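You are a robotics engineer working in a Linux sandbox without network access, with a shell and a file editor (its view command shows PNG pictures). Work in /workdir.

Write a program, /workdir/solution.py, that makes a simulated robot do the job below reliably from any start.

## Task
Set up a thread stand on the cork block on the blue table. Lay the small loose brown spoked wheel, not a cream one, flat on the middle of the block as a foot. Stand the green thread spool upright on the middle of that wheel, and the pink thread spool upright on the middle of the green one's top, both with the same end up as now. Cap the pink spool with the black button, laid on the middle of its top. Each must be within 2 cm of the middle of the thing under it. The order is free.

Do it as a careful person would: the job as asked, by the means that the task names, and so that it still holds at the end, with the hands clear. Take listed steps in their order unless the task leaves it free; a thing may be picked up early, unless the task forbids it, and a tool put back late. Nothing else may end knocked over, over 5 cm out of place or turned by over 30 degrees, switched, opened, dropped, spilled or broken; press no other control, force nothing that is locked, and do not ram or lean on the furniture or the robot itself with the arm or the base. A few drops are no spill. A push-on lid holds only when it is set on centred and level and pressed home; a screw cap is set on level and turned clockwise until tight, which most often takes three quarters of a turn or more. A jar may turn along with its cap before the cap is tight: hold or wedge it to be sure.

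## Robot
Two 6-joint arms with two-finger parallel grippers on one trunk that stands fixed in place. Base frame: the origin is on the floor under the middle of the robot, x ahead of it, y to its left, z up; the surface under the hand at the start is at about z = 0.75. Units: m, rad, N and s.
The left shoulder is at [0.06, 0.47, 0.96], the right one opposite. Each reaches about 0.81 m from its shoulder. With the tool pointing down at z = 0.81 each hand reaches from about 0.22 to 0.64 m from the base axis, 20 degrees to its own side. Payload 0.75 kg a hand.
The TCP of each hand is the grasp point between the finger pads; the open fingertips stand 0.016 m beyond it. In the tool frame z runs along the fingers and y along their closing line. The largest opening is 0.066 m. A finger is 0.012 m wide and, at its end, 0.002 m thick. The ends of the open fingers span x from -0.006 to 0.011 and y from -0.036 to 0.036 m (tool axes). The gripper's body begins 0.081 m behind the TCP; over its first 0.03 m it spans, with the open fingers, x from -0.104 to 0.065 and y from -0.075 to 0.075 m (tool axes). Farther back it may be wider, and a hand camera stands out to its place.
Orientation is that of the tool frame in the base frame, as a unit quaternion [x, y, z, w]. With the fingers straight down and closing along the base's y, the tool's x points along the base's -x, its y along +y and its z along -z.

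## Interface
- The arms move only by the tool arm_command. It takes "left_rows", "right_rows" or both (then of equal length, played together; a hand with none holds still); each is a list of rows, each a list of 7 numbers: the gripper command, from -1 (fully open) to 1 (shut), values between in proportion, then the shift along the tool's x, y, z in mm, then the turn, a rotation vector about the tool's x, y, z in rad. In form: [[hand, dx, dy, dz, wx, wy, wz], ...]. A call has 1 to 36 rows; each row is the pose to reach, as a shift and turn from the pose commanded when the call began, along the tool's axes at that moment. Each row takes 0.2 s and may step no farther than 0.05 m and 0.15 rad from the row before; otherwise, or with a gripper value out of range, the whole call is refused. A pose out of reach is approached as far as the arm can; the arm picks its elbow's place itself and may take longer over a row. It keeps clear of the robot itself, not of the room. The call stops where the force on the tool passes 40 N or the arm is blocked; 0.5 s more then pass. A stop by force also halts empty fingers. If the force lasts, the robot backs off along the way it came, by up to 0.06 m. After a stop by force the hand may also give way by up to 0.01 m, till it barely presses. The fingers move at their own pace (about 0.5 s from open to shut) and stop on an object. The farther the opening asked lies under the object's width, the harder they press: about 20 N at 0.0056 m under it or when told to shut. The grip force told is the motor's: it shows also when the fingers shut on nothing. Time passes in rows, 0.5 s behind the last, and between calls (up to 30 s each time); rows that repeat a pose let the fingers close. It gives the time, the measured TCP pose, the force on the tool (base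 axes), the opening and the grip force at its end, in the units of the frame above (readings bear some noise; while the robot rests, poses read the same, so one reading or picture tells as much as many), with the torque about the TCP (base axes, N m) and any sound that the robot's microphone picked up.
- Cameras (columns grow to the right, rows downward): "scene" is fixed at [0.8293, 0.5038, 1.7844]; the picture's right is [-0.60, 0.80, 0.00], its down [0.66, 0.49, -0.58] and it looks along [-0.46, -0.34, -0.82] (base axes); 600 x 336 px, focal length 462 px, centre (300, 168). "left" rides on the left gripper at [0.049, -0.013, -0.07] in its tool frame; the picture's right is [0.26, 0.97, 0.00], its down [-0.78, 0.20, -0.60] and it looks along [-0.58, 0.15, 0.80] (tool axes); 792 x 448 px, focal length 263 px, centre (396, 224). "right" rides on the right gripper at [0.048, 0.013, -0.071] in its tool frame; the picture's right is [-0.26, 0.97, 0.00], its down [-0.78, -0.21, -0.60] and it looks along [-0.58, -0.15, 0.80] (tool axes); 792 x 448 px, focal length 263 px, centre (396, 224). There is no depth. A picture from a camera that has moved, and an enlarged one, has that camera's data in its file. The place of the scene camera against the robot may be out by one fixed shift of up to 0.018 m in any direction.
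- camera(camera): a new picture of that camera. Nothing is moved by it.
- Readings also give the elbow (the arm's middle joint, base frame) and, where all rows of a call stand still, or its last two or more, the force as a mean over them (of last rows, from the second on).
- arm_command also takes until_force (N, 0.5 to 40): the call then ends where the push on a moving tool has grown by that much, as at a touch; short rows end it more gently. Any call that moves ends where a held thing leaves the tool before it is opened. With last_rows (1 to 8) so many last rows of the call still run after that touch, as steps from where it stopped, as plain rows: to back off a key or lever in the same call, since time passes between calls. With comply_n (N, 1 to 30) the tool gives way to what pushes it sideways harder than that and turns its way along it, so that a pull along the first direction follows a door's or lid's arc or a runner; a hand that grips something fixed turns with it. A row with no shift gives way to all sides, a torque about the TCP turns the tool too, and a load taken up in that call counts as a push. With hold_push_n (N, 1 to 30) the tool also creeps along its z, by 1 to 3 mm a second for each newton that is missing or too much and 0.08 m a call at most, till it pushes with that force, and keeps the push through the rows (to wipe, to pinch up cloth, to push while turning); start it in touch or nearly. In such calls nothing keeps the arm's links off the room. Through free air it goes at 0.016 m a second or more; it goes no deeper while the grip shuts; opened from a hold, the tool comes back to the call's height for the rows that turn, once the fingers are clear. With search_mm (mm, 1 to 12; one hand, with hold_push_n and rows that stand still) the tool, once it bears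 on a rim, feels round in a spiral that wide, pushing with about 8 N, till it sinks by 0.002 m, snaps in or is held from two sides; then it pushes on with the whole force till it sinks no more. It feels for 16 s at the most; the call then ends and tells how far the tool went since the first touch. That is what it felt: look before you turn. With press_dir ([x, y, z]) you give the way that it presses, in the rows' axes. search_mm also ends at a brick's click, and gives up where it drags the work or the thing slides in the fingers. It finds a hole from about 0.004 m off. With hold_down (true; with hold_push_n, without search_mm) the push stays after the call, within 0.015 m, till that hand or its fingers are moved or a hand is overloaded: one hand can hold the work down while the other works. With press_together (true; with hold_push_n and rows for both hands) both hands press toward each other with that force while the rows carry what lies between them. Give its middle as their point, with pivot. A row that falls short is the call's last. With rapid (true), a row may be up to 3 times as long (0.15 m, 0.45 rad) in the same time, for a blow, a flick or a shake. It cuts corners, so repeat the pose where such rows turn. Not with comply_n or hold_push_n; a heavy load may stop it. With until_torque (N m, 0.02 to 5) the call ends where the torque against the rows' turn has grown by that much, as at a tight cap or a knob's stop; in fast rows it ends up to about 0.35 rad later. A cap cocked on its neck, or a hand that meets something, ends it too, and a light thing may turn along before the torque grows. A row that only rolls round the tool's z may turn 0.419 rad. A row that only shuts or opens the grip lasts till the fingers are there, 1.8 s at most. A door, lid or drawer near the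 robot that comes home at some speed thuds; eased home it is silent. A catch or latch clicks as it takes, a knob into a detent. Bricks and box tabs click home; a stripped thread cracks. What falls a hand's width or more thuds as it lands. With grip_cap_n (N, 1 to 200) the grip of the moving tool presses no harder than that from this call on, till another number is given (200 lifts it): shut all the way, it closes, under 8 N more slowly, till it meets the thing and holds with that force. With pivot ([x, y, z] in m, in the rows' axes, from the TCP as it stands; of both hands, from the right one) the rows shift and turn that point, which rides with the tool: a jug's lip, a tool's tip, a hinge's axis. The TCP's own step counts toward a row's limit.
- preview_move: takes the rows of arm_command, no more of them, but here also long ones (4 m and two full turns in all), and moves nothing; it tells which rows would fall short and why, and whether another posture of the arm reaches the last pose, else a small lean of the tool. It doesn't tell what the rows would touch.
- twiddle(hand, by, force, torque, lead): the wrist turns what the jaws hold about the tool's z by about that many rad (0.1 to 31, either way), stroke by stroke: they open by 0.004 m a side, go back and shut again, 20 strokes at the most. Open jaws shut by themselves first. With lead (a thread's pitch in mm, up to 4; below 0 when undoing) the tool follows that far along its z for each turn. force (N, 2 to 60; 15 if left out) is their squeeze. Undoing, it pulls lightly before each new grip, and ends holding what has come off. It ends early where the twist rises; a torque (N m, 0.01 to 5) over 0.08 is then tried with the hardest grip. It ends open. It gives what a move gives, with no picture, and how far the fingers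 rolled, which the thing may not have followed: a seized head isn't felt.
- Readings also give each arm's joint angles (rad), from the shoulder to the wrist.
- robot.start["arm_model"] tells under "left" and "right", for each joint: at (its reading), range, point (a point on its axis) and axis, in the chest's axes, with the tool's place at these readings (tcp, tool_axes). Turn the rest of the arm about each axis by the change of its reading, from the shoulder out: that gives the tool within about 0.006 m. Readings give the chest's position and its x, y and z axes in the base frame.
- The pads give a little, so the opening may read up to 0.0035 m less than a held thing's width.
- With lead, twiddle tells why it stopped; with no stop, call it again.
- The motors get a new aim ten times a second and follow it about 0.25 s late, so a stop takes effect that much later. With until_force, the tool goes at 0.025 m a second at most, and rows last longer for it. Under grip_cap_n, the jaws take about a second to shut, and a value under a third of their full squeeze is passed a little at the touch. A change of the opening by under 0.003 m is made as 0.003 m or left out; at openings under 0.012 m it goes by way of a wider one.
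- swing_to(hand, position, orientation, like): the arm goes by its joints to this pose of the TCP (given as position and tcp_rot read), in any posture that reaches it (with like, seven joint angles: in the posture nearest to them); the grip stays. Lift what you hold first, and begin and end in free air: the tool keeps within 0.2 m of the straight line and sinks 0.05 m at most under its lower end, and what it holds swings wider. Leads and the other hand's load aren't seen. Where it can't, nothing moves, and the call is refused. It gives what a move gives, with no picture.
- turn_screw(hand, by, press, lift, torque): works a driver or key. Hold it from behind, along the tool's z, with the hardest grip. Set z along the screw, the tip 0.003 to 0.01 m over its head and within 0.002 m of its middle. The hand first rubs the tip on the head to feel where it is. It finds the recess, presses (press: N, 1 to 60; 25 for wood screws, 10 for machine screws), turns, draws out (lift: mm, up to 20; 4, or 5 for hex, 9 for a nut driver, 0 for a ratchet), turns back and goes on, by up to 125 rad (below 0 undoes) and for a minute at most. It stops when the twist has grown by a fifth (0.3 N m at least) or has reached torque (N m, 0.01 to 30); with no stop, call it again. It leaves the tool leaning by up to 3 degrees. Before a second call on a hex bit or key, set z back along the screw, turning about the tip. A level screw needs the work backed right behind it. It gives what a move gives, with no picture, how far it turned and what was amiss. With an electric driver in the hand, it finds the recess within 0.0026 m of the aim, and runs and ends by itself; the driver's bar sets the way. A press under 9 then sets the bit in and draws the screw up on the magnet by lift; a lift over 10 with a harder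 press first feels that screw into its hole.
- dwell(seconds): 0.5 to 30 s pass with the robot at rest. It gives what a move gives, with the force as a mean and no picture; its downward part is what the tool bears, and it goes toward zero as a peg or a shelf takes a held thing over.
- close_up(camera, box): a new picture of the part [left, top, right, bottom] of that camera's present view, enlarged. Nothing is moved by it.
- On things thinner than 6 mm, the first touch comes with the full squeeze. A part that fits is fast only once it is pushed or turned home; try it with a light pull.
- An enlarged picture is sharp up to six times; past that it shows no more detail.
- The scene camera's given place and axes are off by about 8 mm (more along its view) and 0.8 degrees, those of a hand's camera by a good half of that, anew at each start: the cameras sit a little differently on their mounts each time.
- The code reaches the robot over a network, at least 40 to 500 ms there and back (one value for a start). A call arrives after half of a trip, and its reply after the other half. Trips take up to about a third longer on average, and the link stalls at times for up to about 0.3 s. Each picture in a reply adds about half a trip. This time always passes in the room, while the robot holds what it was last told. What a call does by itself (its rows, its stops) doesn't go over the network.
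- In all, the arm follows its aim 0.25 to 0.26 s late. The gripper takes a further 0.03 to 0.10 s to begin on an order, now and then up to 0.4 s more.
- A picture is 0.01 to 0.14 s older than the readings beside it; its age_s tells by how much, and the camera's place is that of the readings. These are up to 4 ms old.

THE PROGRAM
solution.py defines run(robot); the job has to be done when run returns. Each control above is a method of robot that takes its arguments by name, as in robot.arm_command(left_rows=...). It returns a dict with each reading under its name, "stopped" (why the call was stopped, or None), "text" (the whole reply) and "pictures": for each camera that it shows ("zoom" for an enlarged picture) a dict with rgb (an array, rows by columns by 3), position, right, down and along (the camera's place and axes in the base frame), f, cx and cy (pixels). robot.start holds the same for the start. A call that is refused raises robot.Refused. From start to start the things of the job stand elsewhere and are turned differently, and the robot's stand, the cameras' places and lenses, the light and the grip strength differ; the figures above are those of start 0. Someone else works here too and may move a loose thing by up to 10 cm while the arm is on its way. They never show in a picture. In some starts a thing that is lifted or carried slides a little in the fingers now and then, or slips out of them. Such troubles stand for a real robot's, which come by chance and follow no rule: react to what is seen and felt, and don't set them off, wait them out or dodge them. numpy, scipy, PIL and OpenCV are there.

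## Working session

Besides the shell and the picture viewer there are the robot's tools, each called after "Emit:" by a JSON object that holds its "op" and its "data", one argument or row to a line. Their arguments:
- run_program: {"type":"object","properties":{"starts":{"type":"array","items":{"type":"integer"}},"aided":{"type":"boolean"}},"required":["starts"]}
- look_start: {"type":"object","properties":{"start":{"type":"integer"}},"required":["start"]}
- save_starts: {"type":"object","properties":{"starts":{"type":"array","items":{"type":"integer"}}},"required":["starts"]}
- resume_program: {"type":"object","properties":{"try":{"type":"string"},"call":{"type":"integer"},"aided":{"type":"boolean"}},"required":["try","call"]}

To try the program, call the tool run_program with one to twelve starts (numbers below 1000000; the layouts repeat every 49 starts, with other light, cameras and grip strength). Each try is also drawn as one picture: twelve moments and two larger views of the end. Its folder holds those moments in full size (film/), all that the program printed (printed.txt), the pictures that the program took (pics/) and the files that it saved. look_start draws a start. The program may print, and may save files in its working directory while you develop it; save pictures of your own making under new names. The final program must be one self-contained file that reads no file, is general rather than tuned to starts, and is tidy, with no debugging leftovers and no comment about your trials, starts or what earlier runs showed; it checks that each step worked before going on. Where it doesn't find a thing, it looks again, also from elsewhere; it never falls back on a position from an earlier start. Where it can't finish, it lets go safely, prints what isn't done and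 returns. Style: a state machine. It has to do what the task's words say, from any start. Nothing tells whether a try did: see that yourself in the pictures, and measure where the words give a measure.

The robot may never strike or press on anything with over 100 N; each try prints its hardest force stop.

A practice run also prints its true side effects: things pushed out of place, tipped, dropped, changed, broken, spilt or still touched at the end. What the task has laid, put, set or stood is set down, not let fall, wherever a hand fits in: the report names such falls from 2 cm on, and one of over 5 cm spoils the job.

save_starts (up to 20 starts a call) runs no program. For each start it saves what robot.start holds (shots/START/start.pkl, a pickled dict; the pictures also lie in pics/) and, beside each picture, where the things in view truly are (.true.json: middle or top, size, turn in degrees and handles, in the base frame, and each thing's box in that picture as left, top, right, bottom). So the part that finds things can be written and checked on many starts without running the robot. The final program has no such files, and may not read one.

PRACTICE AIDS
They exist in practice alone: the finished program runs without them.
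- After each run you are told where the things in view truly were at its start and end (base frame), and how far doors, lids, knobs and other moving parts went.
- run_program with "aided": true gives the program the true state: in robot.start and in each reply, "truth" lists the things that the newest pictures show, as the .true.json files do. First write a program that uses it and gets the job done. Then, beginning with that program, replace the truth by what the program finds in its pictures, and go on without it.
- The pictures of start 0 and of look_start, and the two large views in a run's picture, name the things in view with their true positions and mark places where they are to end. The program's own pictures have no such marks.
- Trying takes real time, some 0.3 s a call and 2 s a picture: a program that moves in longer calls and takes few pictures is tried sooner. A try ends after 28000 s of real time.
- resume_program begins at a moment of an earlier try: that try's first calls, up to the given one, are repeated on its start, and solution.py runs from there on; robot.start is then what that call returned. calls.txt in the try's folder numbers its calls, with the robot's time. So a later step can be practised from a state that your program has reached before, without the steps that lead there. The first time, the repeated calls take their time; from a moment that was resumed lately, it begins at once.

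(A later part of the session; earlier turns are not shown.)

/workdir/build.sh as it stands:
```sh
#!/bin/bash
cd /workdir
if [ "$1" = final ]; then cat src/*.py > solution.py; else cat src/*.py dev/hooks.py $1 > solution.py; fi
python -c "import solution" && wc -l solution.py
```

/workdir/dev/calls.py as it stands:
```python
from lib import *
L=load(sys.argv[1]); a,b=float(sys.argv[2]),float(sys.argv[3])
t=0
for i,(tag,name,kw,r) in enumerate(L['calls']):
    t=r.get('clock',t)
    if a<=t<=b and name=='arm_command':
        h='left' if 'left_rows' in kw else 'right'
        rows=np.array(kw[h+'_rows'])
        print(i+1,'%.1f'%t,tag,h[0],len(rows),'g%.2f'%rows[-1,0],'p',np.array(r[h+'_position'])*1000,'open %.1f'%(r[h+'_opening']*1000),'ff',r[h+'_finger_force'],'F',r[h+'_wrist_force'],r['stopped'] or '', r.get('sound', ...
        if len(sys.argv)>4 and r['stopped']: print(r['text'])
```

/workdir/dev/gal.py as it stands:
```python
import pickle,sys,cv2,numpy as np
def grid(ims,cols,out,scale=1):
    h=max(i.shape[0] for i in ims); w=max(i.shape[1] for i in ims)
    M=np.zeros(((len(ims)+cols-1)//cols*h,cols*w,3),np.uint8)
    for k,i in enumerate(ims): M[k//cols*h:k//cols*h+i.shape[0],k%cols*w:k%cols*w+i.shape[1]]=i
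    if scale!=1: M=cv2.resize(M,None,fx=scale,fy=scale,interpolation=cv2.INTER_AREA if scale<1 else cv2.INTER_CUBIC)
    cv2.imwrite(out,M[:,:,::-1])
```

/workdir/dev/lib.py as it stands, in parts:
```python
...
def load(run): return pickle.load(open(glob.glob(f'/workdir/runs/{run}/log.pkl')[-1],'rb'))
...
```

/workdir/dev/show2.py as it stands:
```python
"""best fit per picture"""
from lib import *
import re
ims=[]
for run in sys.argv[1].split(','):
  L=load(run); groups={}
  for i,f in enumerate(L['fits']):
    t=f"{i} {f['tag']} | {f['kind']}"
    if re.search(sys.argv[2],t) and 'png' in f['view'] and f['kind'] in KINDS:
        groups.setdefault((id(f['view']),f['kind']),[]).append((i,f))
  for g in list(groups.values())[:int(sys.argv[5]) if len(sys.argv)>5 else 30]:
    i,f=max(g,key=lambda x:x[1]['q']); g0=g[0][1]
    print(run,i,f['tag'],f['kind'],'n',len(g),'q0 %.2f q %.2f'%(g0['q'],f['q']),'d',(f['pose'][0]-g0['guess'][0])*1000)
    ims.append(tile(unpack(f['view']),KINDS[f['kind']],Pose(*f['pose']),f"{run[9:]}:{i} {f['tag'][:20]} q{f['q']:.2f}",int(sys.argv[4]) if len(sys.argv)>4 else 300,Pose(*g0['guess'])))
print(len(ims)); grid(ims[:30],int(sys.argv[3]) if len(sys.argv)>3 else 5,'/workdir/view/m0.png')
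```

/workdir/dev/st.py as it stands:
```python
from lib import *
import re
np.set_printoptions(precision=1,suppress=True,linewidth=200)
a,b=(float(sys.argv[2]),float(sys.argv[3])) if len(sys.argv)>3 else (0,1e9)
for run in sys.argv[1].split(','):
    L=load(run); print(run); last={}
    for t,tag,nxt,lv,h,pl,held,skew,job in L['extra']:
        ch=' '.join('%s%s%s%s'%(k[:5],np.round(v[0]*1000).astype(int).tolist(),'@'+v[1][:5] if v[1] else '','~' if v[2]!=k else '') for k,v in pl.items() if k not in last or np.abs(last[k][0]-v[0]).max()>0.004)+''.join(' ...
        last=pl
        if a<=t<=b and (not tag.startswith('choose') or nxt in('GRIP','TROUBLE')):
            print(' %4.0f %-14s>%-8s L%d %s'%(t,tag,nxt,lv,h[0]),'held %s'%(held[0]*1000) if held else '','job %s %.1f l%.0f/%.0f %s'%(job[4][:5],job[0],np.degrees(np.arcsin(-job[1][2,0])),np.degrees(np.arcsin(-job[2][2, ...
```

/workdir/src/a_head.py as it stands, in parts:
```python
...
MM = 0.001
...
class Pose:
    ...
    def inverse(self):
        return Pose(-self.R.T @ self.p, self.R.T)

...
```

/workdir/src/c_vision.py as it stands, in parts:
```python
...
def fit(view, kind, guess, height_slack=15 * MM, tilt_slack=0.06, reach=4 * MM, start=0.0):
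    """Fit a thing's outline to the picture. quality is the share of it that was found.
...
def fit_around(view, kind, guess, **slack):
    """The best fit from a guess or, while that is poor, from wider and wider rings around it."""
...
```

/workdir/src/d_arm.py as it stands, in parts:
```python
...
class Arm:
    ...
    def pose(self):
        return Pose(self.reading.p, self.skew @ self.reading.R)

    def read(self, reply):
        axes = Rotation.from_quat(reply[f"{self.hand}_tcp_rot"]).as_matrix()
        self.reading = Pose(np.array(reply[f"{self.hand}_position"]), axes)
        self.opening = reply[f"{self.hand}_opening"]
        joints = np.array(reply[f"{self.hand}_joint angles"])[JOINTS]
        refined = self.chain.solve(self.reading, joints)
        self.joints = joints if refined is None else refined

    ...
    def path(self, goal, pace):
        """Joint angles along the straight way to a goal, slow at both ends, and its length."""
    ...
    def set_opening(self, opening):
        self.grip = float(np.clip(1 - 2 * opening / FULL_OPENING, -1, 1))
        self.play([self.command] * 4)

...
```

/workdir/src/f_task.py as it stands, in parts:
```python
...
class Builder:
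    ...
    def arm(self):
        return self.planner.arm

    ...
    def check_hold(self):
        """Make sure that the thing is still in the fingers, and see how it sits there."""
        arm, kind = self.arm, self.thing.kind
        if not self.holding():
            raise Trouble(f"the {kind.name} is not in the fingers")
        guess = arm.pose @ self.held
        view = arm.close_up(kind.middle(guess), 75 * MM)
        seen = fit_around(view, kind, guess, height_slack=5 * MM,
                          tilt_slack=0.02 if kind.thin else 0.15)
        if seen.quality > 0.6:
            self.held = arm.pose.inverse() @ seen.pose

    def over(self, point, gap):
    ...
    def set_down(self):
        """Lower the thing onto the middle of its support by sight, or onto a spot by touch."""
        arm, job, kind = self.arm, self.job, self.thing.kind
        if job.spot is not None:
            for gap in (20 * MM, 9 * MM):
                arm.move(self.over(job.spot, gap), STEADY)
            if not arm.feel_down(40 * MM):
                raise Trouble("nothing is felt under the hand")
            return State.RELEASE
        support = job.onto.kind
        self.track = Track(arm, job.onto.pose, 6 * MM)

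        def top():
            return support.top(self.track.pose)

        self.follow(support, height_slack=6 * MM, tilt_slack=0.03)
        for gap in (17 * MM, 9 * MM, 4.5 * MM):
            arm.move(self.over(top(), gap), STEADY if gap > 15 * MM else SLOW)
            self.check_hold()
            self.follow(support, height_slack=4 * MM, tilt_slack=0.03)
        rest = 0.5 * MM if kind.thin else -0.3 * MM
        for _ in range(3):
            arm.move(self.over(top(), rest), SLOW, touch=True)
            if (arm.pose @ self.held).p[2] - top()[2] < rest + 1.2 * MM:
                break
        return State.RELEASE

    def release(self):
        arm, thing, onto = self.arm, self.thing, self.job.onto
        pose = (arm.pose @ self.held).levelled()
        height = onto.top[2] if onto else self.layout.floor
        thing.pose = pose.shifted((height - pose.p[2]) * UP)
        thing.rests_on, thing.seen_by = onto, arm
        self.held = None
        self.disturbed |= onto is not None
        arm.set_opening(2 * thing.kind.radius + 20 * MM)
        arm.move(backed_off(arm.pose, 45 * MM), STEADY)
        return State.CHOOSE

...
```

```bash
cd /workdir/dev; python calls.py 011_start15 140 172; cat > rel.py <<'E'
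"""hand motion in the last stage of each set-down and during the opening"""
from lib import *
import os
np.set_printoptions(precision=1,suppress=True)
for d in sorted(glob.glob('/workdir/runs/'+sys.argv[1])):
    run=os.path.basename(d); L=load(run); C=[(tag,kw,r) for tag,name,kw,r in L['calls'] if name=='arm_command']
    M=[m for m in L['moves']]
    out=[]
    for i,(tag,kw,r) in enumerate(C):
        if tag.startswith('release') and C[i-1][0].startswith('set_down'):
            h='left' if 'left_rows' in kw else 'right'; P=lambda j:np.array(C[j][2][h+'_position'])*1000
            out.append('%s open%s'%(tag[8:11],P(i)-P(i-1)))
    e=[]
    for i,m in enumerate(M):
        if m['tag'].startswith('release') and M[i-1]['tag'].startswith('set_down'):
            n=0
            while M[i-1-n]['touch']: n+=1
            e.append('n%d err%s'%(n,(M[i-1]['pe']-M[i-1]['goal'])*1000))
    print(run[4:],' | '.join(a+' '+b for a,b in zip(out,e)))
E
python rel.py '011*'
```

```text
70 141.8 grip green l 9 g1.00 p [325.4 196.7 801.2] open 25.0 ff 33.3 F [3.6, -2.2, -2.6]  
72 144.8 carry green l 8 g1.00 p [325.1 197.1 845. ] open 25.0 ff 32.8 F [-4.2, 1.0, -2.9]  
73 151.8 carry green l 31 g1.00 p [480.1 -77.  845. ] open 24.9 ff 33.1 F [5.0, -6.9, -2.6]  
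76 155.3 set_down green l 9 g1.00 p [470.3 -78.8 838.1] open 24.9 ff 32.8 F [6.9, -7.9, -0.6]  
79 158.5 set_down green l 10 g1.00 p [465.1 -78.3 824.7] open 24.9 ff 32.9 F [-2.9, 3.1, -2.3]  
82 161.1 set_down green l 7 g1.00 p [466.3 -77.4 821.4] open 24.9 ff 33.5 F [-3.6, 5.2, -0.5]  
85 163.8 set_down green l 8 g1.00 p [466.5 -77.8 816.5] open 24.9 ff 32.7 F [3.0, -5.8, -2.1]  
86 165.5 release green l 4 g-0.46 p [466.6 -77.9 816.7] open 47.9 ff 0.0 F [2.4, -5.0, -1.2]  
87 168.5 release green l 12 g-0.46 p [449.  -56.6 853.5] open 47.9 ff 0.0 F [-6.0, 8.8, -2.8]  
88 171.2 inspect green l 10 g-1.00 p [449.7 -56.  923.4] open 65.9 ff 0.0 F [9.9, -11.2, 1.9]  
start1 bro open[-0.3 -0.1  0. ] n1 err[ 0.2 -0.5  0.4] | gre open[0.3 0.  0.2] n1 err[-0.4  1.1  0.4] | pin open[ 0.4  0.2 -0.3] n4 err[ 2.8 -2.9  8.5] | pin open[-0.7 -0.7  0. ] n1 err[ 0.6 -0.5  0.2] | bla open[-0.1 -0.4  0.2] n1 err[-0.5  0.6 -0.4]
start10 bro open[0.1 0.  0.2] n1 err[-0.9 -0.  -0.1] | gre open[0.  0.  0.2] n3 err[ 0.7 -0.5  0.8] | pin open[-0.2  0.3 -0.3] n1 err[ 0.4 -0.2  0.4] | bla open[-0.4  0.1 -0.3] n1 err[ 0.  -0.7  1.1]
start11 bro open[ 0.2 -0.1  0.2] n1 err[ 0.  -0.2  0.1] | gre open[ 0.1  0.1 -0.2] n3 err[ 1.3 -1.1  5.4] | pin open[ 0.5 -0.2  0.1] n1 err[-0.7  0.3 -0. ] | bla open[0.1 0.2 0.1] n1 err[-0.2  0.   0.3]
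start14 bro open[0.7 0.  0.3] n2 err[0.1 0.5 0.5] | gre open[-0.4 -0.2 -0.7] n3 err[-0.3 -0.4  1.2] | pin open[ 0.1 -0.2  0.3] n1 err[-0.2  0.8  0. ] | bla open[-0.4 -0.5  0.5] n1 err[0.7 1.2 0.3]
start15 bro open[ 0.3 -0.1  0.1] n2 err[-0.2 -0.3 -0.5] | gre open[ 0.1 -0.1  0.2] n1 err[0.6 0.4 1. ] | pin open[ 0.5  0.1 -0.3] n1 err[0.8 0.1 0.1] | bla open[0.4 0.1 0.2] n1 err[-0.8  0.3  0.9]
start16 bro open[0.7 0.3 0.5] n3 err[0.5 0.2 1.3] | gre open[ 0.6  1.2 -0.2] n1 err[-0.4 -0.4  0.9] | pin open[ 0.4 -0.6  0. ] n3 err[0.8 0.4 1.1] | bla open[ 0.2 -0.5 -0.1] n1 err[-0.4  1.6  0.8]
start17 bro open[-0.1  0.4  0.3] n1 err[-0.2  0.3 -0.5] | gre open[-0.3  0.5  0.2] n1 err[ 0.5 -0.2  0.4] | pin open[0.5 0.7 0.6] n2 err[ 0.1 -0.2  0.9] | bla open[ 0.2 -0.7 -0.2] n1 err[-0.4  0.8  0.9]
start3 bro open[0.  0.3 0.4] n1 err[ 0.4 -1.1 -0.3] | gre open[-0.5  0.1 -0.4] n1 err[0.6 0.5 0.3] | pin open[0.2 0.  0.3] n1 err[-0.7  2.   0.5] | bla open[-0.1 -0.1 -0.2] n1 err[0.9 0.5 1.2]
start4 bro open[1.  0.1 0.6] n1 err[-1.2  0.4 -0. ] | gre open[ 1.1 -0.9  2.5] n2 err[-0.4  0.2  0.9] | pin open[ 0.5  0.1 -0.1] n1 err[0.9 0.6 0.7] | bla open[0.1 0.2 0.1] n1 err[0.4 0.2 0.3]
start5 bro open[ 0.2 -0.3  0.9] n1 err[-0.6  0.4  0.3] | gre open[ 0.1 -0.9  0.7] n2 err[0.3 0.2 0.8] | pin open[-0.1  0.   0.1] n2 err[0.6 0.4 1.2] | bla open[0.  0.1 0.3] n1 err[ 0.3 -1.  -0.8]
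start6 bro open[ 0.3 -0.3  0. ] n1 err[-0.7  1.4  0.6] | gre open[-0.4  0.5 -0.4] n3 err[1.1 0.5 1.7] | pin open[-0.2  0.8  0.1] n1 err[1.1 0.  0.7] | bla open[-0.4  0.4  0.2] n1 err[-0.4 -0.6 -0. ]
start7 bro open[-0.2  0.  -0.2] n1 err[ 0.5 -0.1  0.3] | gre open[0.  0.1 0. ] n4 err[ 3.3 -3.5  7.9] | gre open[-0.3  0.1  0.1] n1 err[-0.9 -0.8  0.6] | pin open[0.4 0.5 0.1] n2 err[-0.9 -0.4  0.4] | bla open[0.1 0.  0.1] n1 err[-0.2 -0.5  0.1]
```

```bash
cd /workdir/dev; python calls.py 011_start11 115 150; python show2.py 011_start11 "^\d+ (grip|carry|set_down) green" 6 260 30; python st.py 011_start11 110 160
```

```text
63 116.6 grip green l 4 g1.00 p [250.1 360.5 791.7] open 24.7 ff 33.4 F [1.2, 0.0, -1.2]  
65 119.3 grip green l 9 g1.00 p [249.7 361.1 811.7] open 24.7 ff 33.2 F [1.3, 0.3, -2.8]  
67 122.1 carry green l 8 g1.00 p [250.  360.4 847.3] open 24.7 ff 32.6 F [3.0, -1.7, -4.3]  
68 127.1 carry green l 21 g1.00 p [466.6 238.7 848.6] open 24.7 ff 33.0 F [8.3, -4.9, -0.9]  
71 130.7 set_down green l 11 g1.00 p [440.4 253.8 841. ] open 24.7 ff 33.0 F [-0.3, -0.2, -2.5]  
74 133.6 set_down green l 8 g1.00 p [442.  253.1 833.4] open 24.7 ff 33.0 F [-4.5, 3.5, -2.3]  
77 136.4 set_down green l 8 g1.00 p [441.8 253.2 829.1] open 24.7 ff 32.8 F [6.4, -3.6, -0.6]  
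80 139.6 set_down green l 9 g1.00 p [442.2 251.9 825. ] open 24.7 ff 33.2 F [-11.8, 7.4, 0.7]  
81 141.7 set_down green l 7 g1.00 p [443.  251.7 824.8] open 24.5 ff 32.6 F [-5.9, 2.1, 4.3]  
82 143.8 set_down green l 7 g1.00 p [443.3 251.8 824.8] open 24.5 ff 33.2 F [2.4, -0.2, 5.3]  
83 145.9 release green l 4 g-0.46 p [443.4 251.9 824.6] open 47.7 ff 0.0 F [7.0, -3.8, 1.6]  
84 149.1 release green l 12 g-0.46 p [449.1 249.2 868.6] open 47.7 ff 0.1 F [-10.5, 5.8, -3.8]  
011_start11 103 grip green green spool n 1 q0 0.93 q 0.93 d [1.7  1.65 2.63]
011_start11 104 grip green green spool n 1 q0 0.96 q 0.96 d [ 0.34  0.03 -0.32]
011_start11 105 grip green green spool n 1 q0 0.93 q 0.93 d [ 0.43  0.32 -0.37]
011_start11 106 grip green green spool n 1 q0 0.88 q 0.88 d [-0.16 -0.31 -0.12]
011_start11 107 grip green green spool n 1 q0 0.99 q 0.99 d [-0.03  0.    0.03]
011_start11 108 carry green green spool n 1 q0 0.86 q 0.86 d [-0.02  0.07 -0.  ]
011_start11 109 set_down green brown wheel n 1 q0 0.91 q 0.91 d [-1.77  0.51  1.07]
011_start11 110 set_down green green spool n 1 q0 0.92 q 0.92 d [-0.02 -0.02  0.12]
011_start11 111 set_down green brown wheel n 1 q0 0.98 q 0.98 d [ 0.39 -1.63 -0.97]
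011_start11 112 set_down green green spool n 1 q0 0.83 q 0.83 d [-0.15  0.01  0.89]
011_start11 113 set_down green brown wheel n 1 q0 0.82 q 0.82 d [-0.03  0.21 -1.17]
011_start11 114 set_down green green spool n 1 q0 0.71 q 0.71 d [-0.58  0.05  3.17]
011_start11 115 set_down green brown wheel n 1 q0 0.80 q 0.80 d [-0.09  0.34 -1.12]
13
011_start11
  119 grip green    >CARRY    L2 l held [-3.1  0.3 40.7]   -green
  127 carry green   >SET_DOWN L2 l held [-3.   0.3 40.7]  
  144 set_down green>RELEASE  L2 l held [-1.6 -0.  36.7]  
  149 release green >CHOOSE   L3 l   green[439, 254, 783]@brown
  155 inspect green >CHOOSE   L3 l   
```

View /workdir/view/m0.png

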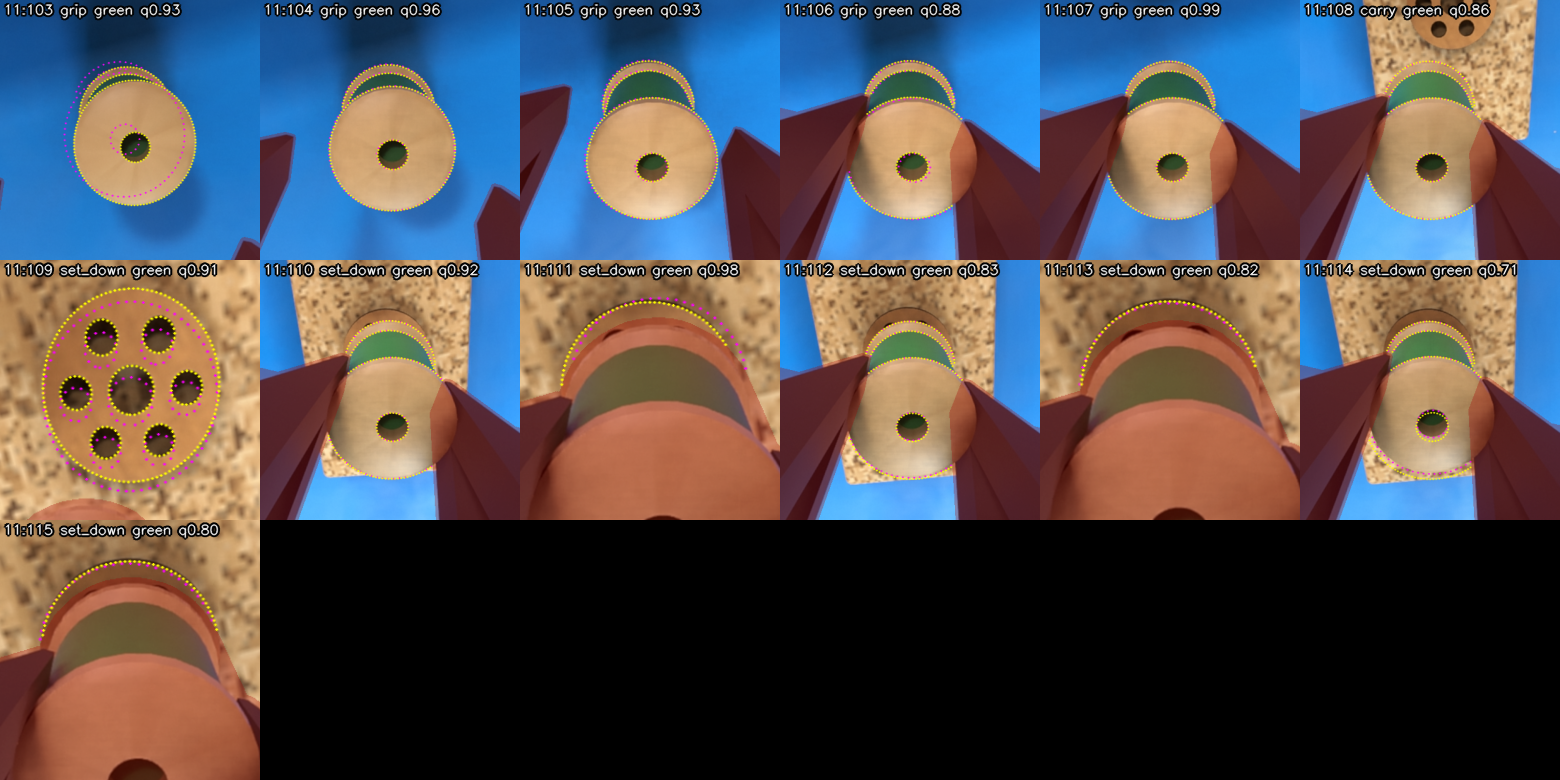

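```bash
cd /workdir && python - <<'E'
p='src/f_task.py'; s=open(p).read()
s=s.replace('''        seen = fit_around(view, kind, guess, height_slack=5 * MM,
                          tilt_slack=0.02 if kind.thin else 0.15)
        if seen.quality > 0.6:
            self.held = arm.pose.inverse() @ seen.pose
''','''        seen = fit(view, kind, guess, height_slack=0.7 * MM, tilt_slack=0.01, reach=0.8 * MM)
        if seen.quality < 0.75:
            slid = fit_around(view, kind, guess, height_slack=4 * MM,
                              tilt_slack=0.02 if kind.thin else 0.15)
            seen = slid if slid.quality > seen.quality + 0.15 else seen
        if seen.quality > 0.55:
            self.held = arm.pose.inverse() @ seen.pose
''')
s=s.replace("rest = 0.5 * MM if kind.thin else -0.3 * MM","rest = 1.2 * MM if kind.thin else 0.0")
s=s.replace("arm.set_opening(2 * thing.kind.radius + 20 * MM)","arm.set_opening(2 * thing.kind.radius + (12 if thing.kind.thin else 20) * MM)")
open(p,'w').write(s)
E
./build.sh
```

```text
1722 solution.py
```

Emit:
{"op": "run_program", "data": {
  "starts": [18,20,21,22,24,25,26,27,28,29,31,32]
}}

```text
start 18: the program ran to its end; ended at 247 s after 164 calls; force stops 0; side effects: none; picture: runs/012_start18/film.png
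truly, at the start (base frame, m): spare wheel middle [0.38, -0.032, 0.751], turned -180.0 degrees; sanding block middle [0.471, 0.12, 0.765], turned 78.0 degrees; thread spool middle [0.332, 0.071, 0.771], turned -85.0 degrees; thread spool middle [0.418, -0.001, 0.771], turned -12.0 degrees; button middle [0.424, -0.109, 0.752], turned -148.0 degrees; button middle [0.4, -0.164, 0.752], turned -90.0 degrees; display base middle [0.555, -0.305, 0.756], turned -90.0 degrees; front bumper middle [0.543, 0.277, 0.751], turned -12.0 degrees; plywood sheet middle [0.625, -0.085, 0.751], turned -8.0 degrees; axle bar middle [0.583, 0.23, 0.751], turned -80.0 degrees; spoked wheel middle [0.604, 0.168, 0.751], turned 6.0 degrees; rear bumper middle [0.567, 0.31, 0.751], turned -49.0 degrees; hub disc middle [0.594, 0.272, 0.751], turned -132.0 degrees; nose panel middle [0.612, 0.24, 0.751], turned -101.0 degrees; hub disc middle [0.666, -0.054, 0.751], turned -8.0 degrees; hub disc middle [0.586, 0.333, 0.751], turned -25.0 degrees
truly, at the end (base frame, m): spare wheel middle [0.469, 0.119, 0.781], turned 152.0 degrees; sanding block middle [0.471, 0.12, 0.765], turned 78.0 degrees; thread spool middle [0.47, 0.118, 0.804], turned -68.0 degrees; thread spool middle [0.47, 0.117, 0.847], turned 0.0 degrees; button middle [0.47, 0.117, 0.87], turned -131.0 degrees; kitchen scale middle [0.62, -0.68, 0.899], turned -90.0 degrees; display base middle [0.555, -0.305, 0.756], turned -90.0 degrees; side panel middle [0.635, 0.39, 0.807], turned 18.0 degrees; button middle [0.4, -0.164, 0.752], turned -90.0 degrees; front bumper middle [0.543, 0.277, 0.751], turned -12.0 degrees
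Off the middle: brown wheel 1.8 mm
Off the middle: brown wheel 1.8 mm, green spool 1.7 mm
Off the middle: brown wheel 1.8 mm, green spool 1.5 mm, pink spool 0.1 mm
Off the middle: brown wheel 1.8 mm, green spool 1.6 mm, pink spool 1.0 mm, black button 0.4 mm
The thread stand is built.

start 20: the program ran to its end; ended at 337 s after 169 calls; force stops 0; side effects: none; picture: runs/012_start20/film.png
truly, at the start (base frame, m): spare wheel middle [0.252, 0.017, 0.751], turned -146.0 degrees; sanding block middle [0.438, -0.049, 0.765], turned -158.0 degrees; thread spool middle [0.407, 0.14, 0.771], turned -68.0 degrees; thread spool middle [0.37, -0.154, 0.771], turned -44.0 degrees; button middle [0.42, -0.194, 0.752], turned 105.0 degrees; button middle [0.4, -0.318, 0.752], turned -90.0 degrees; display base middle [0.555, -0.305, 0.756], turned -90.0 degrees; front bumper middle [0.543, 0.277, 0.751], turned -12.0 degrees; axle bar middle [0.583, 0.23, 0.751], turned -80.0 degrees; spoked wheel middle [0.604, 0.168, 0.751], turned 6.0 degrees; rear bumper middle [0.567, 0.31, 0.751], turned -49.0 degrees; hub disc middle [0.594, 0.272, 0.751], turned -132.0 degrees; nose panel middle [0.612, 0.24, 0.751], turned -101.0 degrees; floor plate middle [0.647, 0.201, 0.754], turned -123.0 degrees; seat side middle [0.642, 0.224, 0.751], turned -68.0 degrees; hub disc middle [0.586, 0.333, 0.751], turned -25.0 degrees
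truly, at the end (base frame, m): spare wheel middle [0.438, -0.049, 0.781], turned 118.0 degrees; sanding block middle [0.438, -0.049, 0.765], turned -158.0 degrees; thread spool middle [0.439, -0.049, 0.804], turned -66.0 degrees; thread spool middle [0.438, -0.05, 0.847], turned -41.0 degrees; button middle [0.439, -0.05, 0.87], turned 117.0 degrees; button middle [0.4, -0.318, 0.752], turned -90.0 degrees; display base middle [0.555, -0.305, 0.756], turned -90.0 degrees; kitchen scale middle [0.62, -0.68, 0.899], turned -90.0 degrees; side panel middle [0.635, 0.39, 0.807], turned 18.0 degrees; front bumper middle [0.543, 0.277, 0.751], turned -12.0 degrees; rear bumper middle [0.567, 0.31, 0.751], turned -49.0 degrees
Off the middle: brown wheel 0.7 mm
Off the middle: brown wheel 1.5 mm, green spool 0.4 mm
Off the middle: brown wheel 1.5 mm, green spool 1.5 mm, pink spool 1.7 mm
Off the middle: brown wheel 1.5 mm, green spool 1.4 mm, pink spool 2.0 mm, black button 0.4 mm
The thread stand is built.

start 21: the program ran to its end; ended at 330 s after 189 calls; force stops 0; side effects: none; picture: runs/012_start21/film.png
truly, at the start (base frame, m): spare wheel middle [0.294, -0.116, 0.751], turned -58.0 degrees; sanding block middle [0.441, -0.097, 0.765], turned -177.0 degrees; thread spool middle [0.231, 0.034, 0.771], turned 128.0 degrees; thread spool middle [0.327, -0.177, 0.771], turned -160.0 degrees; button middle [0.433, -0.306, 0.752], turned 27.0 degrees; button middle [0.4, -0.381, 0.752], turned -90.0 degrees; display base middle [0.555, -0.255, 0.756], turned -90.0 degrees; kitchen scale middle [0.62, -0.63, 0.899], turned -90.0 degrees; plywood sheet middle [0.625, -0.035, 0.751], turned -8.0 degrees
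truly, at the end (base frame, m): spare wheel middle [0.44, -0.099, 0.781], turned -81.0 degrees; sanding block middle [0.441, -0.097, 0.765], turned -177.0 degrees; thread spool middle [0.441, -0.099, 0.804], turned 23.0 degrees; thread spool middle [0.44, -0.1, 0.847], turned -163.0 degrees; button middle [0.441, -0.099, 0.87], turned 49.0 degrees; button middle [0.4, -0.381, 0.752], turned -90.0 degrees; kitchen scale middle [0.62, -0.63, 0.899], turned -90.0 degrees; front bumper middle [0.543, 0.327, 0.751], turned -12.0 degrees; rear bumper middle [0.567, 0.36, 0.751], turned -49.0 degrees; side panel middle [0.635, 0.44, 0.807], turned 18.0 degrees; hub disc middle [0.586, 0.383, 0.751], turned -25.0 degrees
Off the middle: brown wheel 1.9 mm
Off the middle: brown wheel 1.9 mm, green spool 0.3 mm
Off the middle: brown wheel 1.9 mm, green spool 1.1 mm, pink spool 2.0 mm
Off the middle: brown wheel 1.9 mm, green spool 1.2 mm, pink spool 2.2 mm, black button 1.6 mm
The thread stand is built.

start 22: the program ran to its end; ended at 285 s after 175 calls; force stops 0; side effects: none; picture: runs/012_start22/film.png
truly, at the start (base frame, m): spare wheel middle [0.298, 0.09, 0.751], turned -30.0 degrees; sanding block middle [0.518, 0.191, 0.765], turned 99.0 degrees; thread spool middle [0.291, 0.134, 0.771], turned -79.0 degrees; thread spool middle [0.402, 0.035, 0.771], turned -32.0 degrees; button middle [0.471, 0.026, 0.752], turned -16.0 degrees; button middle [0.4, -0.102, 0.752], turned -90.0 degrees; display base middle [0.555, -0.205, 0.756], turned -90.0 degrees; plywood sheet middle [0.625, 0.015, 0.751], turned -8.0 degrees; front bumper middle [0.543, 0.377, 0.751], turned -12.0 degrees; axle bar middle [0.583, 0.33, 0.751], turned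 -80.0 degrees; spoked wheel middle [0.604, 0.268, 0.751], turned 6.0 degrees; hub disc middle [0.666, 0.046, 0.751], turned -8.0 degrees; hub disc middle [0.594, 0.372, 0.751], turned -132.0 degrees; nose panel middle [0.612, 0.34, 0.751], turned -101.0 degrees; rear bumper middle [0.567, 0.41, 0.751], turned -49.0 degrees; floor plate middle [0.647, 0.301, 0.754], turned -123.0 degrees
truly, at the end (base frame, m): spare wheel middle [0.518, 0.19, 0.781], turned 12.0 degrees; sanding block middle [0.518, 0.191, 0.765], turned 99.0 degrees; thread spool middle [0.52, 0.19, 0.804], turned -55.0 degrees; thread spool middle [0.52, 0.19, 0.847], turned -2.0 degrees; button middle [0.521, 0.19, 0.87], turned -1.0 degrees; kitchen scale tare button middle [0.534, -0.635, 0.909], slid to -0.0 (shut 0.0, open 0.002); kitchen scale middle [0.62, -0.58, 0.899], turned -90.0 degrees; front bumper middle [0.543, 0.377, 0.751], turned -12.0 degrees; wood chip middle [0.528, 0.324, 0.751], turned -102.0 degrees; rear bumper middle [0.567, 0.41, 0.751], turned -49.0 degrees; hub disc middle [0.586, 0.433, 0.751], turned -25.0 degrees; side panel middle [0.635, 0.49, 0.807], turned 18.0 degrees; plywood trial strip middle [0.505, -0.81, 0.891], turned -90.0 degrees
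truly, parts that move: kitchen scale tare button slides from 0 (shut) to 2 (open) mm: -0 at the start, -0 to -0 on the way, -0 at the end
Off the middle: brown wheel 1.0 mm
Off the middle: brown wheel 1.0 mm, green spool 1.9 mm
GRIP: the pink spool is no longer where it was
Off the middle: brown wheel 1.0 mm, green spool 1.5 mm
Off the middle: brown wheel 1.0 mm, green spool 1.5 mm, pink spool 0.8 mm
Off the middle: brown wheel 1.0 mm, green spool 1.8 mm, pink spool 0.5 mm, black button 0.7 mm
The thread stand is built.

start 24: the program ran to its end; ended at 293 s after 160 calls; force stops 0; side effects: none; picture: runs/012_start24/film.png
truly, at the start (base frame, m): spare wheel middle [0.254, 0.247, 0.751], turned -38.0 degrees; sanding block middle [0.488, 0.146, 0.765], turned 174.0 degrees; thread spool middle [0.302, 0.19, 0.771], turned 119.0 degrees; thread spool middle [0.361, 0.004, 0.771], turned -124.0 degrees; button middle [0.42, -0.031, 0.752], turned 163.0 degrees; button middle [0.4, -0.096, 0.752], turned -90.0 degrees; front bumper middle [0.543, 0.377, 0.751], turned -12.0 degrees; axle bar middle [0.583, 0.33, 0.751], turned -80.0 degrees; rear bumper middle [0.567, 0.41, 0.751], turned -49.0 degrees; display base middle [0.555, -0.205, 0.756], turned -90.0 degrees; hub disc middle [0.594, 0.372, 0.751], turned -132.0 degrees; spoked wheel middle [0.604, 0.268, 0.751], turned 6.0 degrees; nose panel middle [0.612, 0.34, 0.751], turned -101.0 degrees; plywood sheet middle [0.625, 0.015, 0.751], turned -8.0 degrees; hub disc middle [0.586, 0.433, 0.751], turned -25.0 degrees; seat side middle [0.642, 0.324, 0.751], turned -68.0 degrees
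truly, at the end (base frame, m): spare wheel middle [0.487, 0.147, 0.781], turned -104.0 degrees; sanding block middle [0.488, 0.146, 0.765], turned 174.0 degrees; thread spool middle [0.487, 0.147, 0.804], turned -133.0 degrees; thread spool middle [0.486, 0.146, 0.847], turned -105.0 degrees; button middle [0.487, 0.147, 0.87], turned 180.0 degrees; kitchen scale tare button middle [0.534, -0.635, 0.909], slid to -0.0 (shut 0.0, open 0.002); kitchen scale middle [0.62, -0.58, 0.899], turned -90.0 degrees; front bumper middle [0.543, 0.377, 0.751], turned -12.0 degrees; wood chip middle [0.528, 0.324, 0.751], turned -102.0 degrees; rear bumper middle [0.567, 0.41, 0.751], turned -49.0 degrees; hub disc middle [0.586, 0.433, 0.751], turned -25.0 degrees; side panel middle [0.635, 0.49, 0.807], turned 18.0 degrees; plywood trial strip middle [0.505, -0.81, 0.891], turned -90.0 degrees
truly, parts that move: kitchen scale tare button slides from 0 (shut) to 2 (open) mm: -0 at the start, -0 to -0 on the way, -0 at the end
Off the middle: brown wheel 0.8 mm
Off the middle: brown wheel 0.8 mm, green spool 0.4 mm
Off the middle: brown wheel 0.8 mm, green spool 0.6 mm, pink spool 2.3 mm
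Off the middle: brown wheel 0.8 mm, green spool 0.8 mm, pink spool 2.0 mm, black button 1.3 mm
The thread stand is built.

start 25: the program ran to its end; ended at 273 s after 165 calls; force stops 0; side effects: none; picture: runs/012_start25/film.png
truly, at the start (base frame, m): spare wheel middle [0.298, -0.053, 0.751], turned -33.0 degrees; sanding block middle [0.501, 0.001, 0.765], turned 78.0 degrees; thread spool middle [0.497, 0.132, 0.771], turned -8.0 degrees; thread spool middle [0.306, -0.185, 0.771], turned 143.0 degrees; button middle [0.472, -0.176, 0.752], turned 134.0 degrees; button middle [0.45, -0.315, 0.752], turned -90.0 degrees; display base middle [0.605, -0.205, 0.756], turned -90.0 degrees
truly, at the end (base frame, m): spare wheel middle [0.501, 0.001, 0.781], turned 0.0 degrees; sanding block middle [0.501, 0.001, 0.765], turned 78.0 degrees; thread spool middle [0.503, 0.0, 0.804], turned -2.0 degrees; thread spool middle [0.502, -0.001, 0.847], turned 92.0 degrees; button middle [0.501, -0.001, 0.87], turned 173.0 degrees; button middle [0.45, -0.315, 0.752], turned -90.0 degrees; kitchen scale tare button middle [0.584, -0.635, 0.909], slid to -0.0 (shut 0.0, open 0.002); kitchen scale middle [0.67, -0.58, 0.899], turned -90.0 degrees
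truly, parts that move: kitchen scale tare button slides from 0 (shut) to 2 (open) mm: -0 at the start, -0 to -0 on the way, -0 at the end
Off the middle: brown wheel 0.9 mm
Off the middle: brown wheel 0.9 mm, green spool 2.2 mm
Off the middle: brown wheel 0.9 mm, green spool 6.8 mm, pink spool 4.6 mm
Off the middle: brown wheel 0.9 mm, green spool 6.8 mm, pink spool 5.0 mm, black button 1.0 mm
The thread stand is built.

start 26: the program ran to its end; ended at 281 s after 172 calls; force stops 0; side effects: none; picture: runs/012_start26/film.png
truly, at the start (base frame, m): spare wheel middle [0.367, -0.037, 0.751], turned 17.0 degrees; sanding block middle [0.449, -0.17, 0.765], turned 167.0 degrees; thread spool middle [0.453, -0.001, 0.771], turned -20.0 degrees; thread spool middle [0.308, -0.066, 0.771], turned 150.0 degrees; button middle [0.392, -0.278, 0.752], turned -130.0 degrees; button middle [0.261, -0.305, 0.752], turned -135.0 degrees; spoked wheel middle [0.581, -0.273, 0.751], turned -39.0 degrees; axle bar middle [0.61, -0.214, 0.751], turned -125.0 degrees; front bumper middle [0.615, -0.153, 0.751], turned -57.0 degrees; plywood sheet middle [0.417, -0.467, 0.751], turned -53.0 degrees; spoked wheel middle [0.616, -0.307, 0.751], turned -35.0 degrees; nose panel middle [0.638, -0.228, 0.751], turned -146.0 degrees; floor plate middle [0.635, -0.28, 0.754], turned -168.0 degrees; hub disc middle [0.468, -0.474, 0.751], turned -53.0 degrees; hub disc middle [0.648, -0.193, 0.751], turned -177.0 degrees; seat side middle [0.647, -0.26, 0.751], turned -113.0 degrees
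truly, at the end (base frame, m): spare wheel middle [0.45, -0.17, 0.781], turned -2.0 degrees; sanding block middle [0.449, -0.17, 0.765], turned 167.0 degrees; thread spool middle [0.45, -0.17, 0.804], turned -32.0 degrees; thread spool middle [0.45, -0.17, 0.847], turned 130.0 degrees; button middle [0.45, -0.169, 0.87], turned -92.0 degrees; display base middle [0.212, -0.573, 0.756], turned -135.0 degrees; plywood sheet middle [0.417, -0.467, 0.751], turned -53.0 degrees; button middle [0.261, -0.305, 0.752], turned -135.0 degrees; hub disc middle [0.468, -0.474, 0.751], turned -53.0 degrees; tin of beeswax middle [0.361, -0.672, 0.762], turned -135.0 degrees; pliers middle [0.516, -0.605, 0.758], turned -123.0 degrees
Off the middle: brown wheel 1.2 mm
Off the middle: brown wheel 1.2 mm, green spool 0.7 mm
Off the middle: brown wheel 1.2 mm, green spool 0.4 mm, pink spool 0.6 mm
Off the middle: brown wheel 1.2 mm, green spool 0.5 mm, pink spool 0.7 mm, black button 0.9 mm
The thread stand is built.

start 27: the program ran to its end; ended at 382 s after 179 calls; force stops 0; side effects: none; picture: runs/012_start27/film.png
truly, at the start (base frame, m): spare wheel middle [0.235, 0.032, 0.751], turned 12.0 degrees; sanding block middle [0.499, 0.201, 0.765], turned -152.0 degrees; thread spool middle [0.244, 0.368, 0.771], turned 159.0 degrees; thread spool middle [0.271, 0.13, 0.771], turned 72.0 degrees; button middle [0.417, 0.032, 0.752], turned 7.0 degrees; button middle [0.4, -0.098, 0.752], turned -90.0 degrees; front bumper middle [0.543, 0.327, 0.751], turned -12.0 degrees; rear bumper middle [0.567, 0.36, 0.751], turned -49.0 degrees; hub disc middle [0.586, 0.383, 0.751], turned -25.0 degrees; side panel middle [0.635, 0.44, 0.807],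 turned 18.0 degrees; hub disc middle [0.594, 0.322, 0.751], turned -132.0 degrees; axle bar middle [0.583, 0.28, 0.751], turned -80.0 degrees; plywood sheet middle [0.625, -0.035, 0.751], turned -8.0 degrees; dashboard middle [0.616, 0.391, 0.751], turned -109.0 degrees; spoked wheel middle [0.604, 0.218, 0.751], turned 6.0 degrees; windscreen frame middle [0.635, 0.469, 0.789], turned 108.0 degrees
truly, at the end (base frame, m): spare wheel middle [0.498, 0.202, 0.781], turned 154.0 degrees; sanding block middle [0.499, 0.201, 0.765], turned -152.0 degrees; thread spool middle [0.498, 0.202, 0.804], turned 92.0 degrees; thread spool middle [0.498, 0.203, 0.847], turned 97.0 degrees; button middle [0.499, 0.204, 0.87], turned 27.0 degrees; kitchen scale tare button middle [0.534, -0.685, 0.909], slid to -0.0 (shut 0.0, open 0.002); kitchen scale middle [0.62, -0.63, 0.899], turned -90.0 degrees; front bumper middle [0.543, 0.327, 0.751], turned -12.0 degrees; rear bumper middle [0.567, 0.36, 0.751], turned -49.0 degrees; side panel middle [0.635, 0.44, 0.807], turned 18.0 degrees; hub disc middle [0.586, 0.383, 0.751], turned -25.0 degrees
truly, parts that move: kitchen scale tare button slides from 0 (shut) to 2 (open) mm: -0 at the start, -0 to -0 on the way, -0 at the end
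Off the middle: brown wheel 0.2 mm
Off the middle: brown wheel 0.2 mm, green spool 0.9 mm
Off the middle: brown wheel 0.2 mm, green spool 0.9 mm, pink spool 2.2 mm
GRIP: the black button is no longer where it was
Off the middle: brown wheel 0.2 mm, green spool 0.8 mm, pink spool 1.1 mm
Off the middle: brown wheel 0.2 mm, green spool 0.6 mm, pink spool 1.8 mm, black button 1.0 mm
The thread stand is built.

start 28: the program ran to its end; ended at 408 s after 224 calls; force stops 0; side effects: none; picture: runs/012_start28/film.png
truly, at the start (base frame, m): spare wheel middle [0.253, -0.173, 0.751], turned -120.0 degrees; sanding block middle [0.411, -0.178, 0.765], turned -68.0 degrees; thread spool middle [0.374, 0.013, 0.771], turned 99.0 degrees; thread spool middle [0.301, -0.217, 0.771], turned 104.0 degrees; button middle [0.43, -0.252, 0.752], turned -90.0 degrees; button middle [0.4, -0.342, 0.752], turned -90.0 degrees; display base middle [0.555, -0.305, 0.756], turned -90.0 degrees; kitchen scale tare button middle [0.534, -0.735, 0.909], slid to -0.0 (shut 0.0, open 0.002); kitchen scale middle [0.62, -0.68, 0.899], turned -90.0 degrees; plywood sheet middle [0.625, -0.085, 0.751], turned -8.0 degrees; spoked wheel middle [0.604, 0.168, 0.751], turned 6.0 degrees; tin of beeswax middle [0.73, -0.27, 0.762], turned -90.0 degrees; hub disc middle [0.666, -0.054, 0.751], turned -8.0 degrees; axle bar middle [0.583, 0.23, 0.751], turned -80.0 degrees
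truly, at the end (base frame, m): spare wheel middle [0.41, -0.178, 0.781], turned 137.0 degrees; sanding block middle [0.411, -0.178, 0.765], turned -68.0 degrees; thread spool middle [0.411, -0.178, 0.804], turned 82.0 degrees; thread spool middle [0.411, -0.179, 0.847], turned 127.0 degrees; button middle [0.411, -0.179, 0.87], turned -156.0 degrees; button middle [0.4, -0.342, 0.752], turned -90.0 degrees; display base middle [0.555, -0.305, 0.756], turned -90.0 degrees; kitchen scale middle [0.62, -0.68, 0.899], turned -90.0 degrees; side panel middle [0.635, 0.39, 0.807], turned 18.0 degrees; front bumper middle [0.543, 0.277, 0.751], turned -12.0 degrees
truly, parts that move: kitchen scale tare button slides from 0 (shut) to 2 (open) mm: -0 at the start, -0 to -0 on the way, -0 at the end
Off the middle: brown wheel 0.2 mm
Off the middle: brown wheel 0.2 mm, green spool 1.0 mm
GRIP: the pink spool is no longer where it was
Off the middle: brown wheel 0.2 mm, green spool 0.6 mm
Off the middle: brown wheel 0.2 mm, green spool 0.3 mm, pink spool 1.1 mm
GRIP: the fingers do not get around the black button
Off the middle: brown wheel 0.2 mm, green spool 0.6 mm, pink spool 1.2 mm
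Off the middle: brown wheel 0.2 mm, green spool 0.6 mm, pink spool 1.2 mm, black button 0.8 mm
The thread stand is built.

start 29: the program ran to its end; ended at 295 s after 183 calls; force stops 0; side effects: none; picture: runs/012_start29/film.png
truly, at the start (base frame, m): spare wheel middle [0.275, 0.067, 0.751], turned 105.0 degrees; sanding block middle [0.507, 0.158, 0.765], turned 82.0 degrees; thread spool middle [0.452, 0.263, 0.771], turned -117.0 degrees; thread spool middle [0.373, 0.014, 0.771], turned -121.0 degrees; button middle [0.42, 0.002, 0.752], turned -116.0 degrees; button middle [0.4, -0.081, 0.752], turned -90.0 degrees; front bumper middle [0.543, 0.377, 0.751], turned -12.0 degrees; rear bumper middle [0.567, 0.41, 0.751], turned -49.0 degrees; side panel middle [0.635, 0.49, 0.807], turned 18.0 degrees; hub disc middle [0.586, 0.433, 0.751], turned -25.0 degrees; hub disc middle [0.594, 0.372, 0.751], turned -132.0 degrees; axle bar middle [0.583, 0.33, 0.751], turned -80.0 degrees; dashboard middle [0.616, 0.441, 0.751], turned -109.0 degrees; display base middle [0.555, -0.205, 0.756], turned -90.0 degrees; nose panel middle [0.612, 0.34, 0.751], turned -101.0 degrees; windscreen frame middle [0.635, 0.518, 0.789], turned 108.0 degrees
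truly, at the end (base frame, m): spare wheel middle [0.506, 0.159, 0.781], turned 74.0 degrees; sanding block middle [0.507, 0.158, 0.765], turned 82.0 degrees; thread spool middle [0.507, 0.158, 0.804], turned -124.0 degrees; thread spool middle [0.505, 0.159, 0.847], turned -99.0 degrees; button middle [0.504, 0.16, 0.87], turned -98.0 degrees; kitchen scale tare button middle [0.534, -0.635, 0.909], slid to -0.0 (shut 0.0, open 0.002); kitchen scale middle [0.62, -0.58, 0.899], turned -90.0 degrees; front bumper middle [0.543, 0.377, 0.751], turned -12.0 degrees; wood chip middle [0.528, 0.324, 0.751], turned -102.0 degrees; rear bumper middle [0.567, 0.41, 0.751], turned -49.0 degrees; hub disc middle [0.586, 0.433, 0.751], turned -25.0 degrees; side panel middle [0.635, 0.49, 0.807], turned 18.0 degrees; plywood trial strip middle [0.505, -0.81, 0.891], turned -90.0 degrees
truly, parts that move: kitchen scale tare button slides from 0 (shut) to 2 (open) mm: -0 at the start, -0 to -0 on the way, -0 at the end
CARRY: the left arm was stopped: stopped in row 14 (left hand): the held thing left the tool; the commanded pose is now the measured one
Off the middle: brown wheel 0.8 mm
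Off the middle: brown wheel 0.8 mm, green spool 1.0 mm
Off the middle: brown wheel 0.8 mm, green spool 0.8 mm, pink spool 2.2 mm
Off the middle: brown wheel 0.8 mm, green spool 0.9 mm, pink spool 2.1 mm, black button 1.6 mm
The thread stand is built.

start 31: the program ran to its end; ended at 289 s after 158 calls; force stops 0; side effects: none; picture: runs/012_start31/film.png
truly, at the start (base frame, m): spare wheel middle [0.246, -0.206, 0.751], turned -172.0 degrees; sanding block middle [0.45, -0.13, 0.765], turned 125.0 degrees; thread spool middle [0.269, 0.078, 0.771], turned -41.0 degrees; thread spool middle [0.455, -0.32, 0.771], turned 108.0 degrees; button middle [0.43, -0.284, 0.752], turned -90.0 degrees; button middle [0.4, -0.374, 0.752], turned -90.0 degrees; display base middle [0.555, -0.305, 0.756], turned -90.0 degrees; plywood sheet middle [0.625, -0.085, 0.751], turned -8.0 degrees
truly, at the end (base frame, m): spare wheel middle [0.449, -0.131, 0.781], turned 67.0 degrees; sanding block middle [0.45, -0.13, 0.765], turned 125.0 degrees; thread spool middle [0.449, -0.132, 0.804], turned -99.0 degrees; thread spool middle [0.45, -0.133, 0.847], turned 129.0 degrees; button middle [0.451, -0.132, 0.87], turned -75.0 degrees; button middle [0.4, -0.374, 0.752], turned -90.0 degrees; kitchen scale middle [0.62, -0.68, 0.899], turned -90.0 degrees; display base middle [0.555, -0.305, 0.756], turned -90.0 degrees; side panel middle [0.635, 0.39, 0.807], turned 18.0 degrees; front bumper middle [0.543, 0.277, 0.751], turned -12.0 degrees
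Off the middle: brown wheel 0.9 mm
Off the middle: brown wheel 0.9 mm, green spool 1.9 mm
Off the middle: brown wheel 0.9 mm, green spool 1.6 mm, pink spool 0.3 mm
Off the middle: brown wheel 0.9 mm, green spool 1.5 mm, pink spool 0.2 mm, black button 1.1 mm
The thread stand is built.

start 32: the program ran to its end; ended at 250 s after 161 calls; force stops 0; side effects: none; picture: runs/012_start32/film.png
truly, at the start (base frame, m): spare wheel middle [0.269, 0.045, 0.751], turned 46.0 degrees; sanding block middle [0.496, 0.108, 0.765], turned 39.0 degrees; thread spool middle [0.321, 0.077, 0.771], turned -106.0 degrees; thread spool middle [0.3, -0.031, 0.771], turned -72.0 degrees; button middle [0.444, -0.041, 0.752], turned -164.0 degrees; button middle [0.4, -0.176, 0.752], turned -90.0 degrees; display base middle [0.555, -0.255, 0.756], turned -90.0 degrees; front bumper middle [0.543, 0.327, 0.751], turned -12.0 degrees; axle bar middle [0.583, 0.28, 0.751], turned -80.0 degrees; spoked wheel middle [0.604, 0.218, 0.751], turned 6.0 degrees; rear bumper middle [0.567, 0.36, 0.751], turned -49.0 degrees; hub disc middle [0.594, 0.322, 0.751], turned -132.0 degrees; nose panel middle [0.612, 0.29, 0.751], turned -101.0 degrees; plywood sheet middle [0.625, -0.035, 0.751], turned -8.0 degrees; hub disc middle [0.586, 0.383, 0.751], turned -25.0 degrees; seat side middle [0.642, 0.274, 0.751], turned -68.0 degrees
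truly, at the end (base frame, m): spare wheel middle [0.495, 0.108, 0.781], turned 129.0 degrees; sanding block middle [0.496, 0.108, 0.765], turned 39.0 degrees; thread spool middle [0.495, 0.108, 0.804], turned -95.0 degrees; thread spool middle [0.495, 0.107, 0.847], turned -48.0 degrees; button middle [0.496, 0.108, 0.87], turned -150.0 degrees; kitchen scale middle [0.62, -0.63, 0.899], turned -90.0 degrees; front bumper middle [0.543, 0.327, 0.751], turned -12.0 degrees; button middle [0.4, -0.176, 0.752], turned -90.0 degrees; rear bumper middle [0.567, 0.36, 0.751], turned -49.0 degrees; side panel middle [0.635, 0.44, 0.807], turned 18.0 degrees; wood chip middle [0.528, 0.274, 0.751], turned -102.0 degrees; hub disc middle [0.586, 0.383, 0.751], turned -25.0 degrees
Off the middle: brown wheel 0.6 mm
Off the middle: brown wheel 0.6 mm, green spool 0.4 mm
Off the middle: brown wheel 0.6 mm, green spool 0.7 mm, pink spool 1.0 mm
Off the middle: brown wheel 0.6 mm, green spool 0.8 mm, pink spool 1.0 mm, black button 0.8 mm
The thread stand is built.
```

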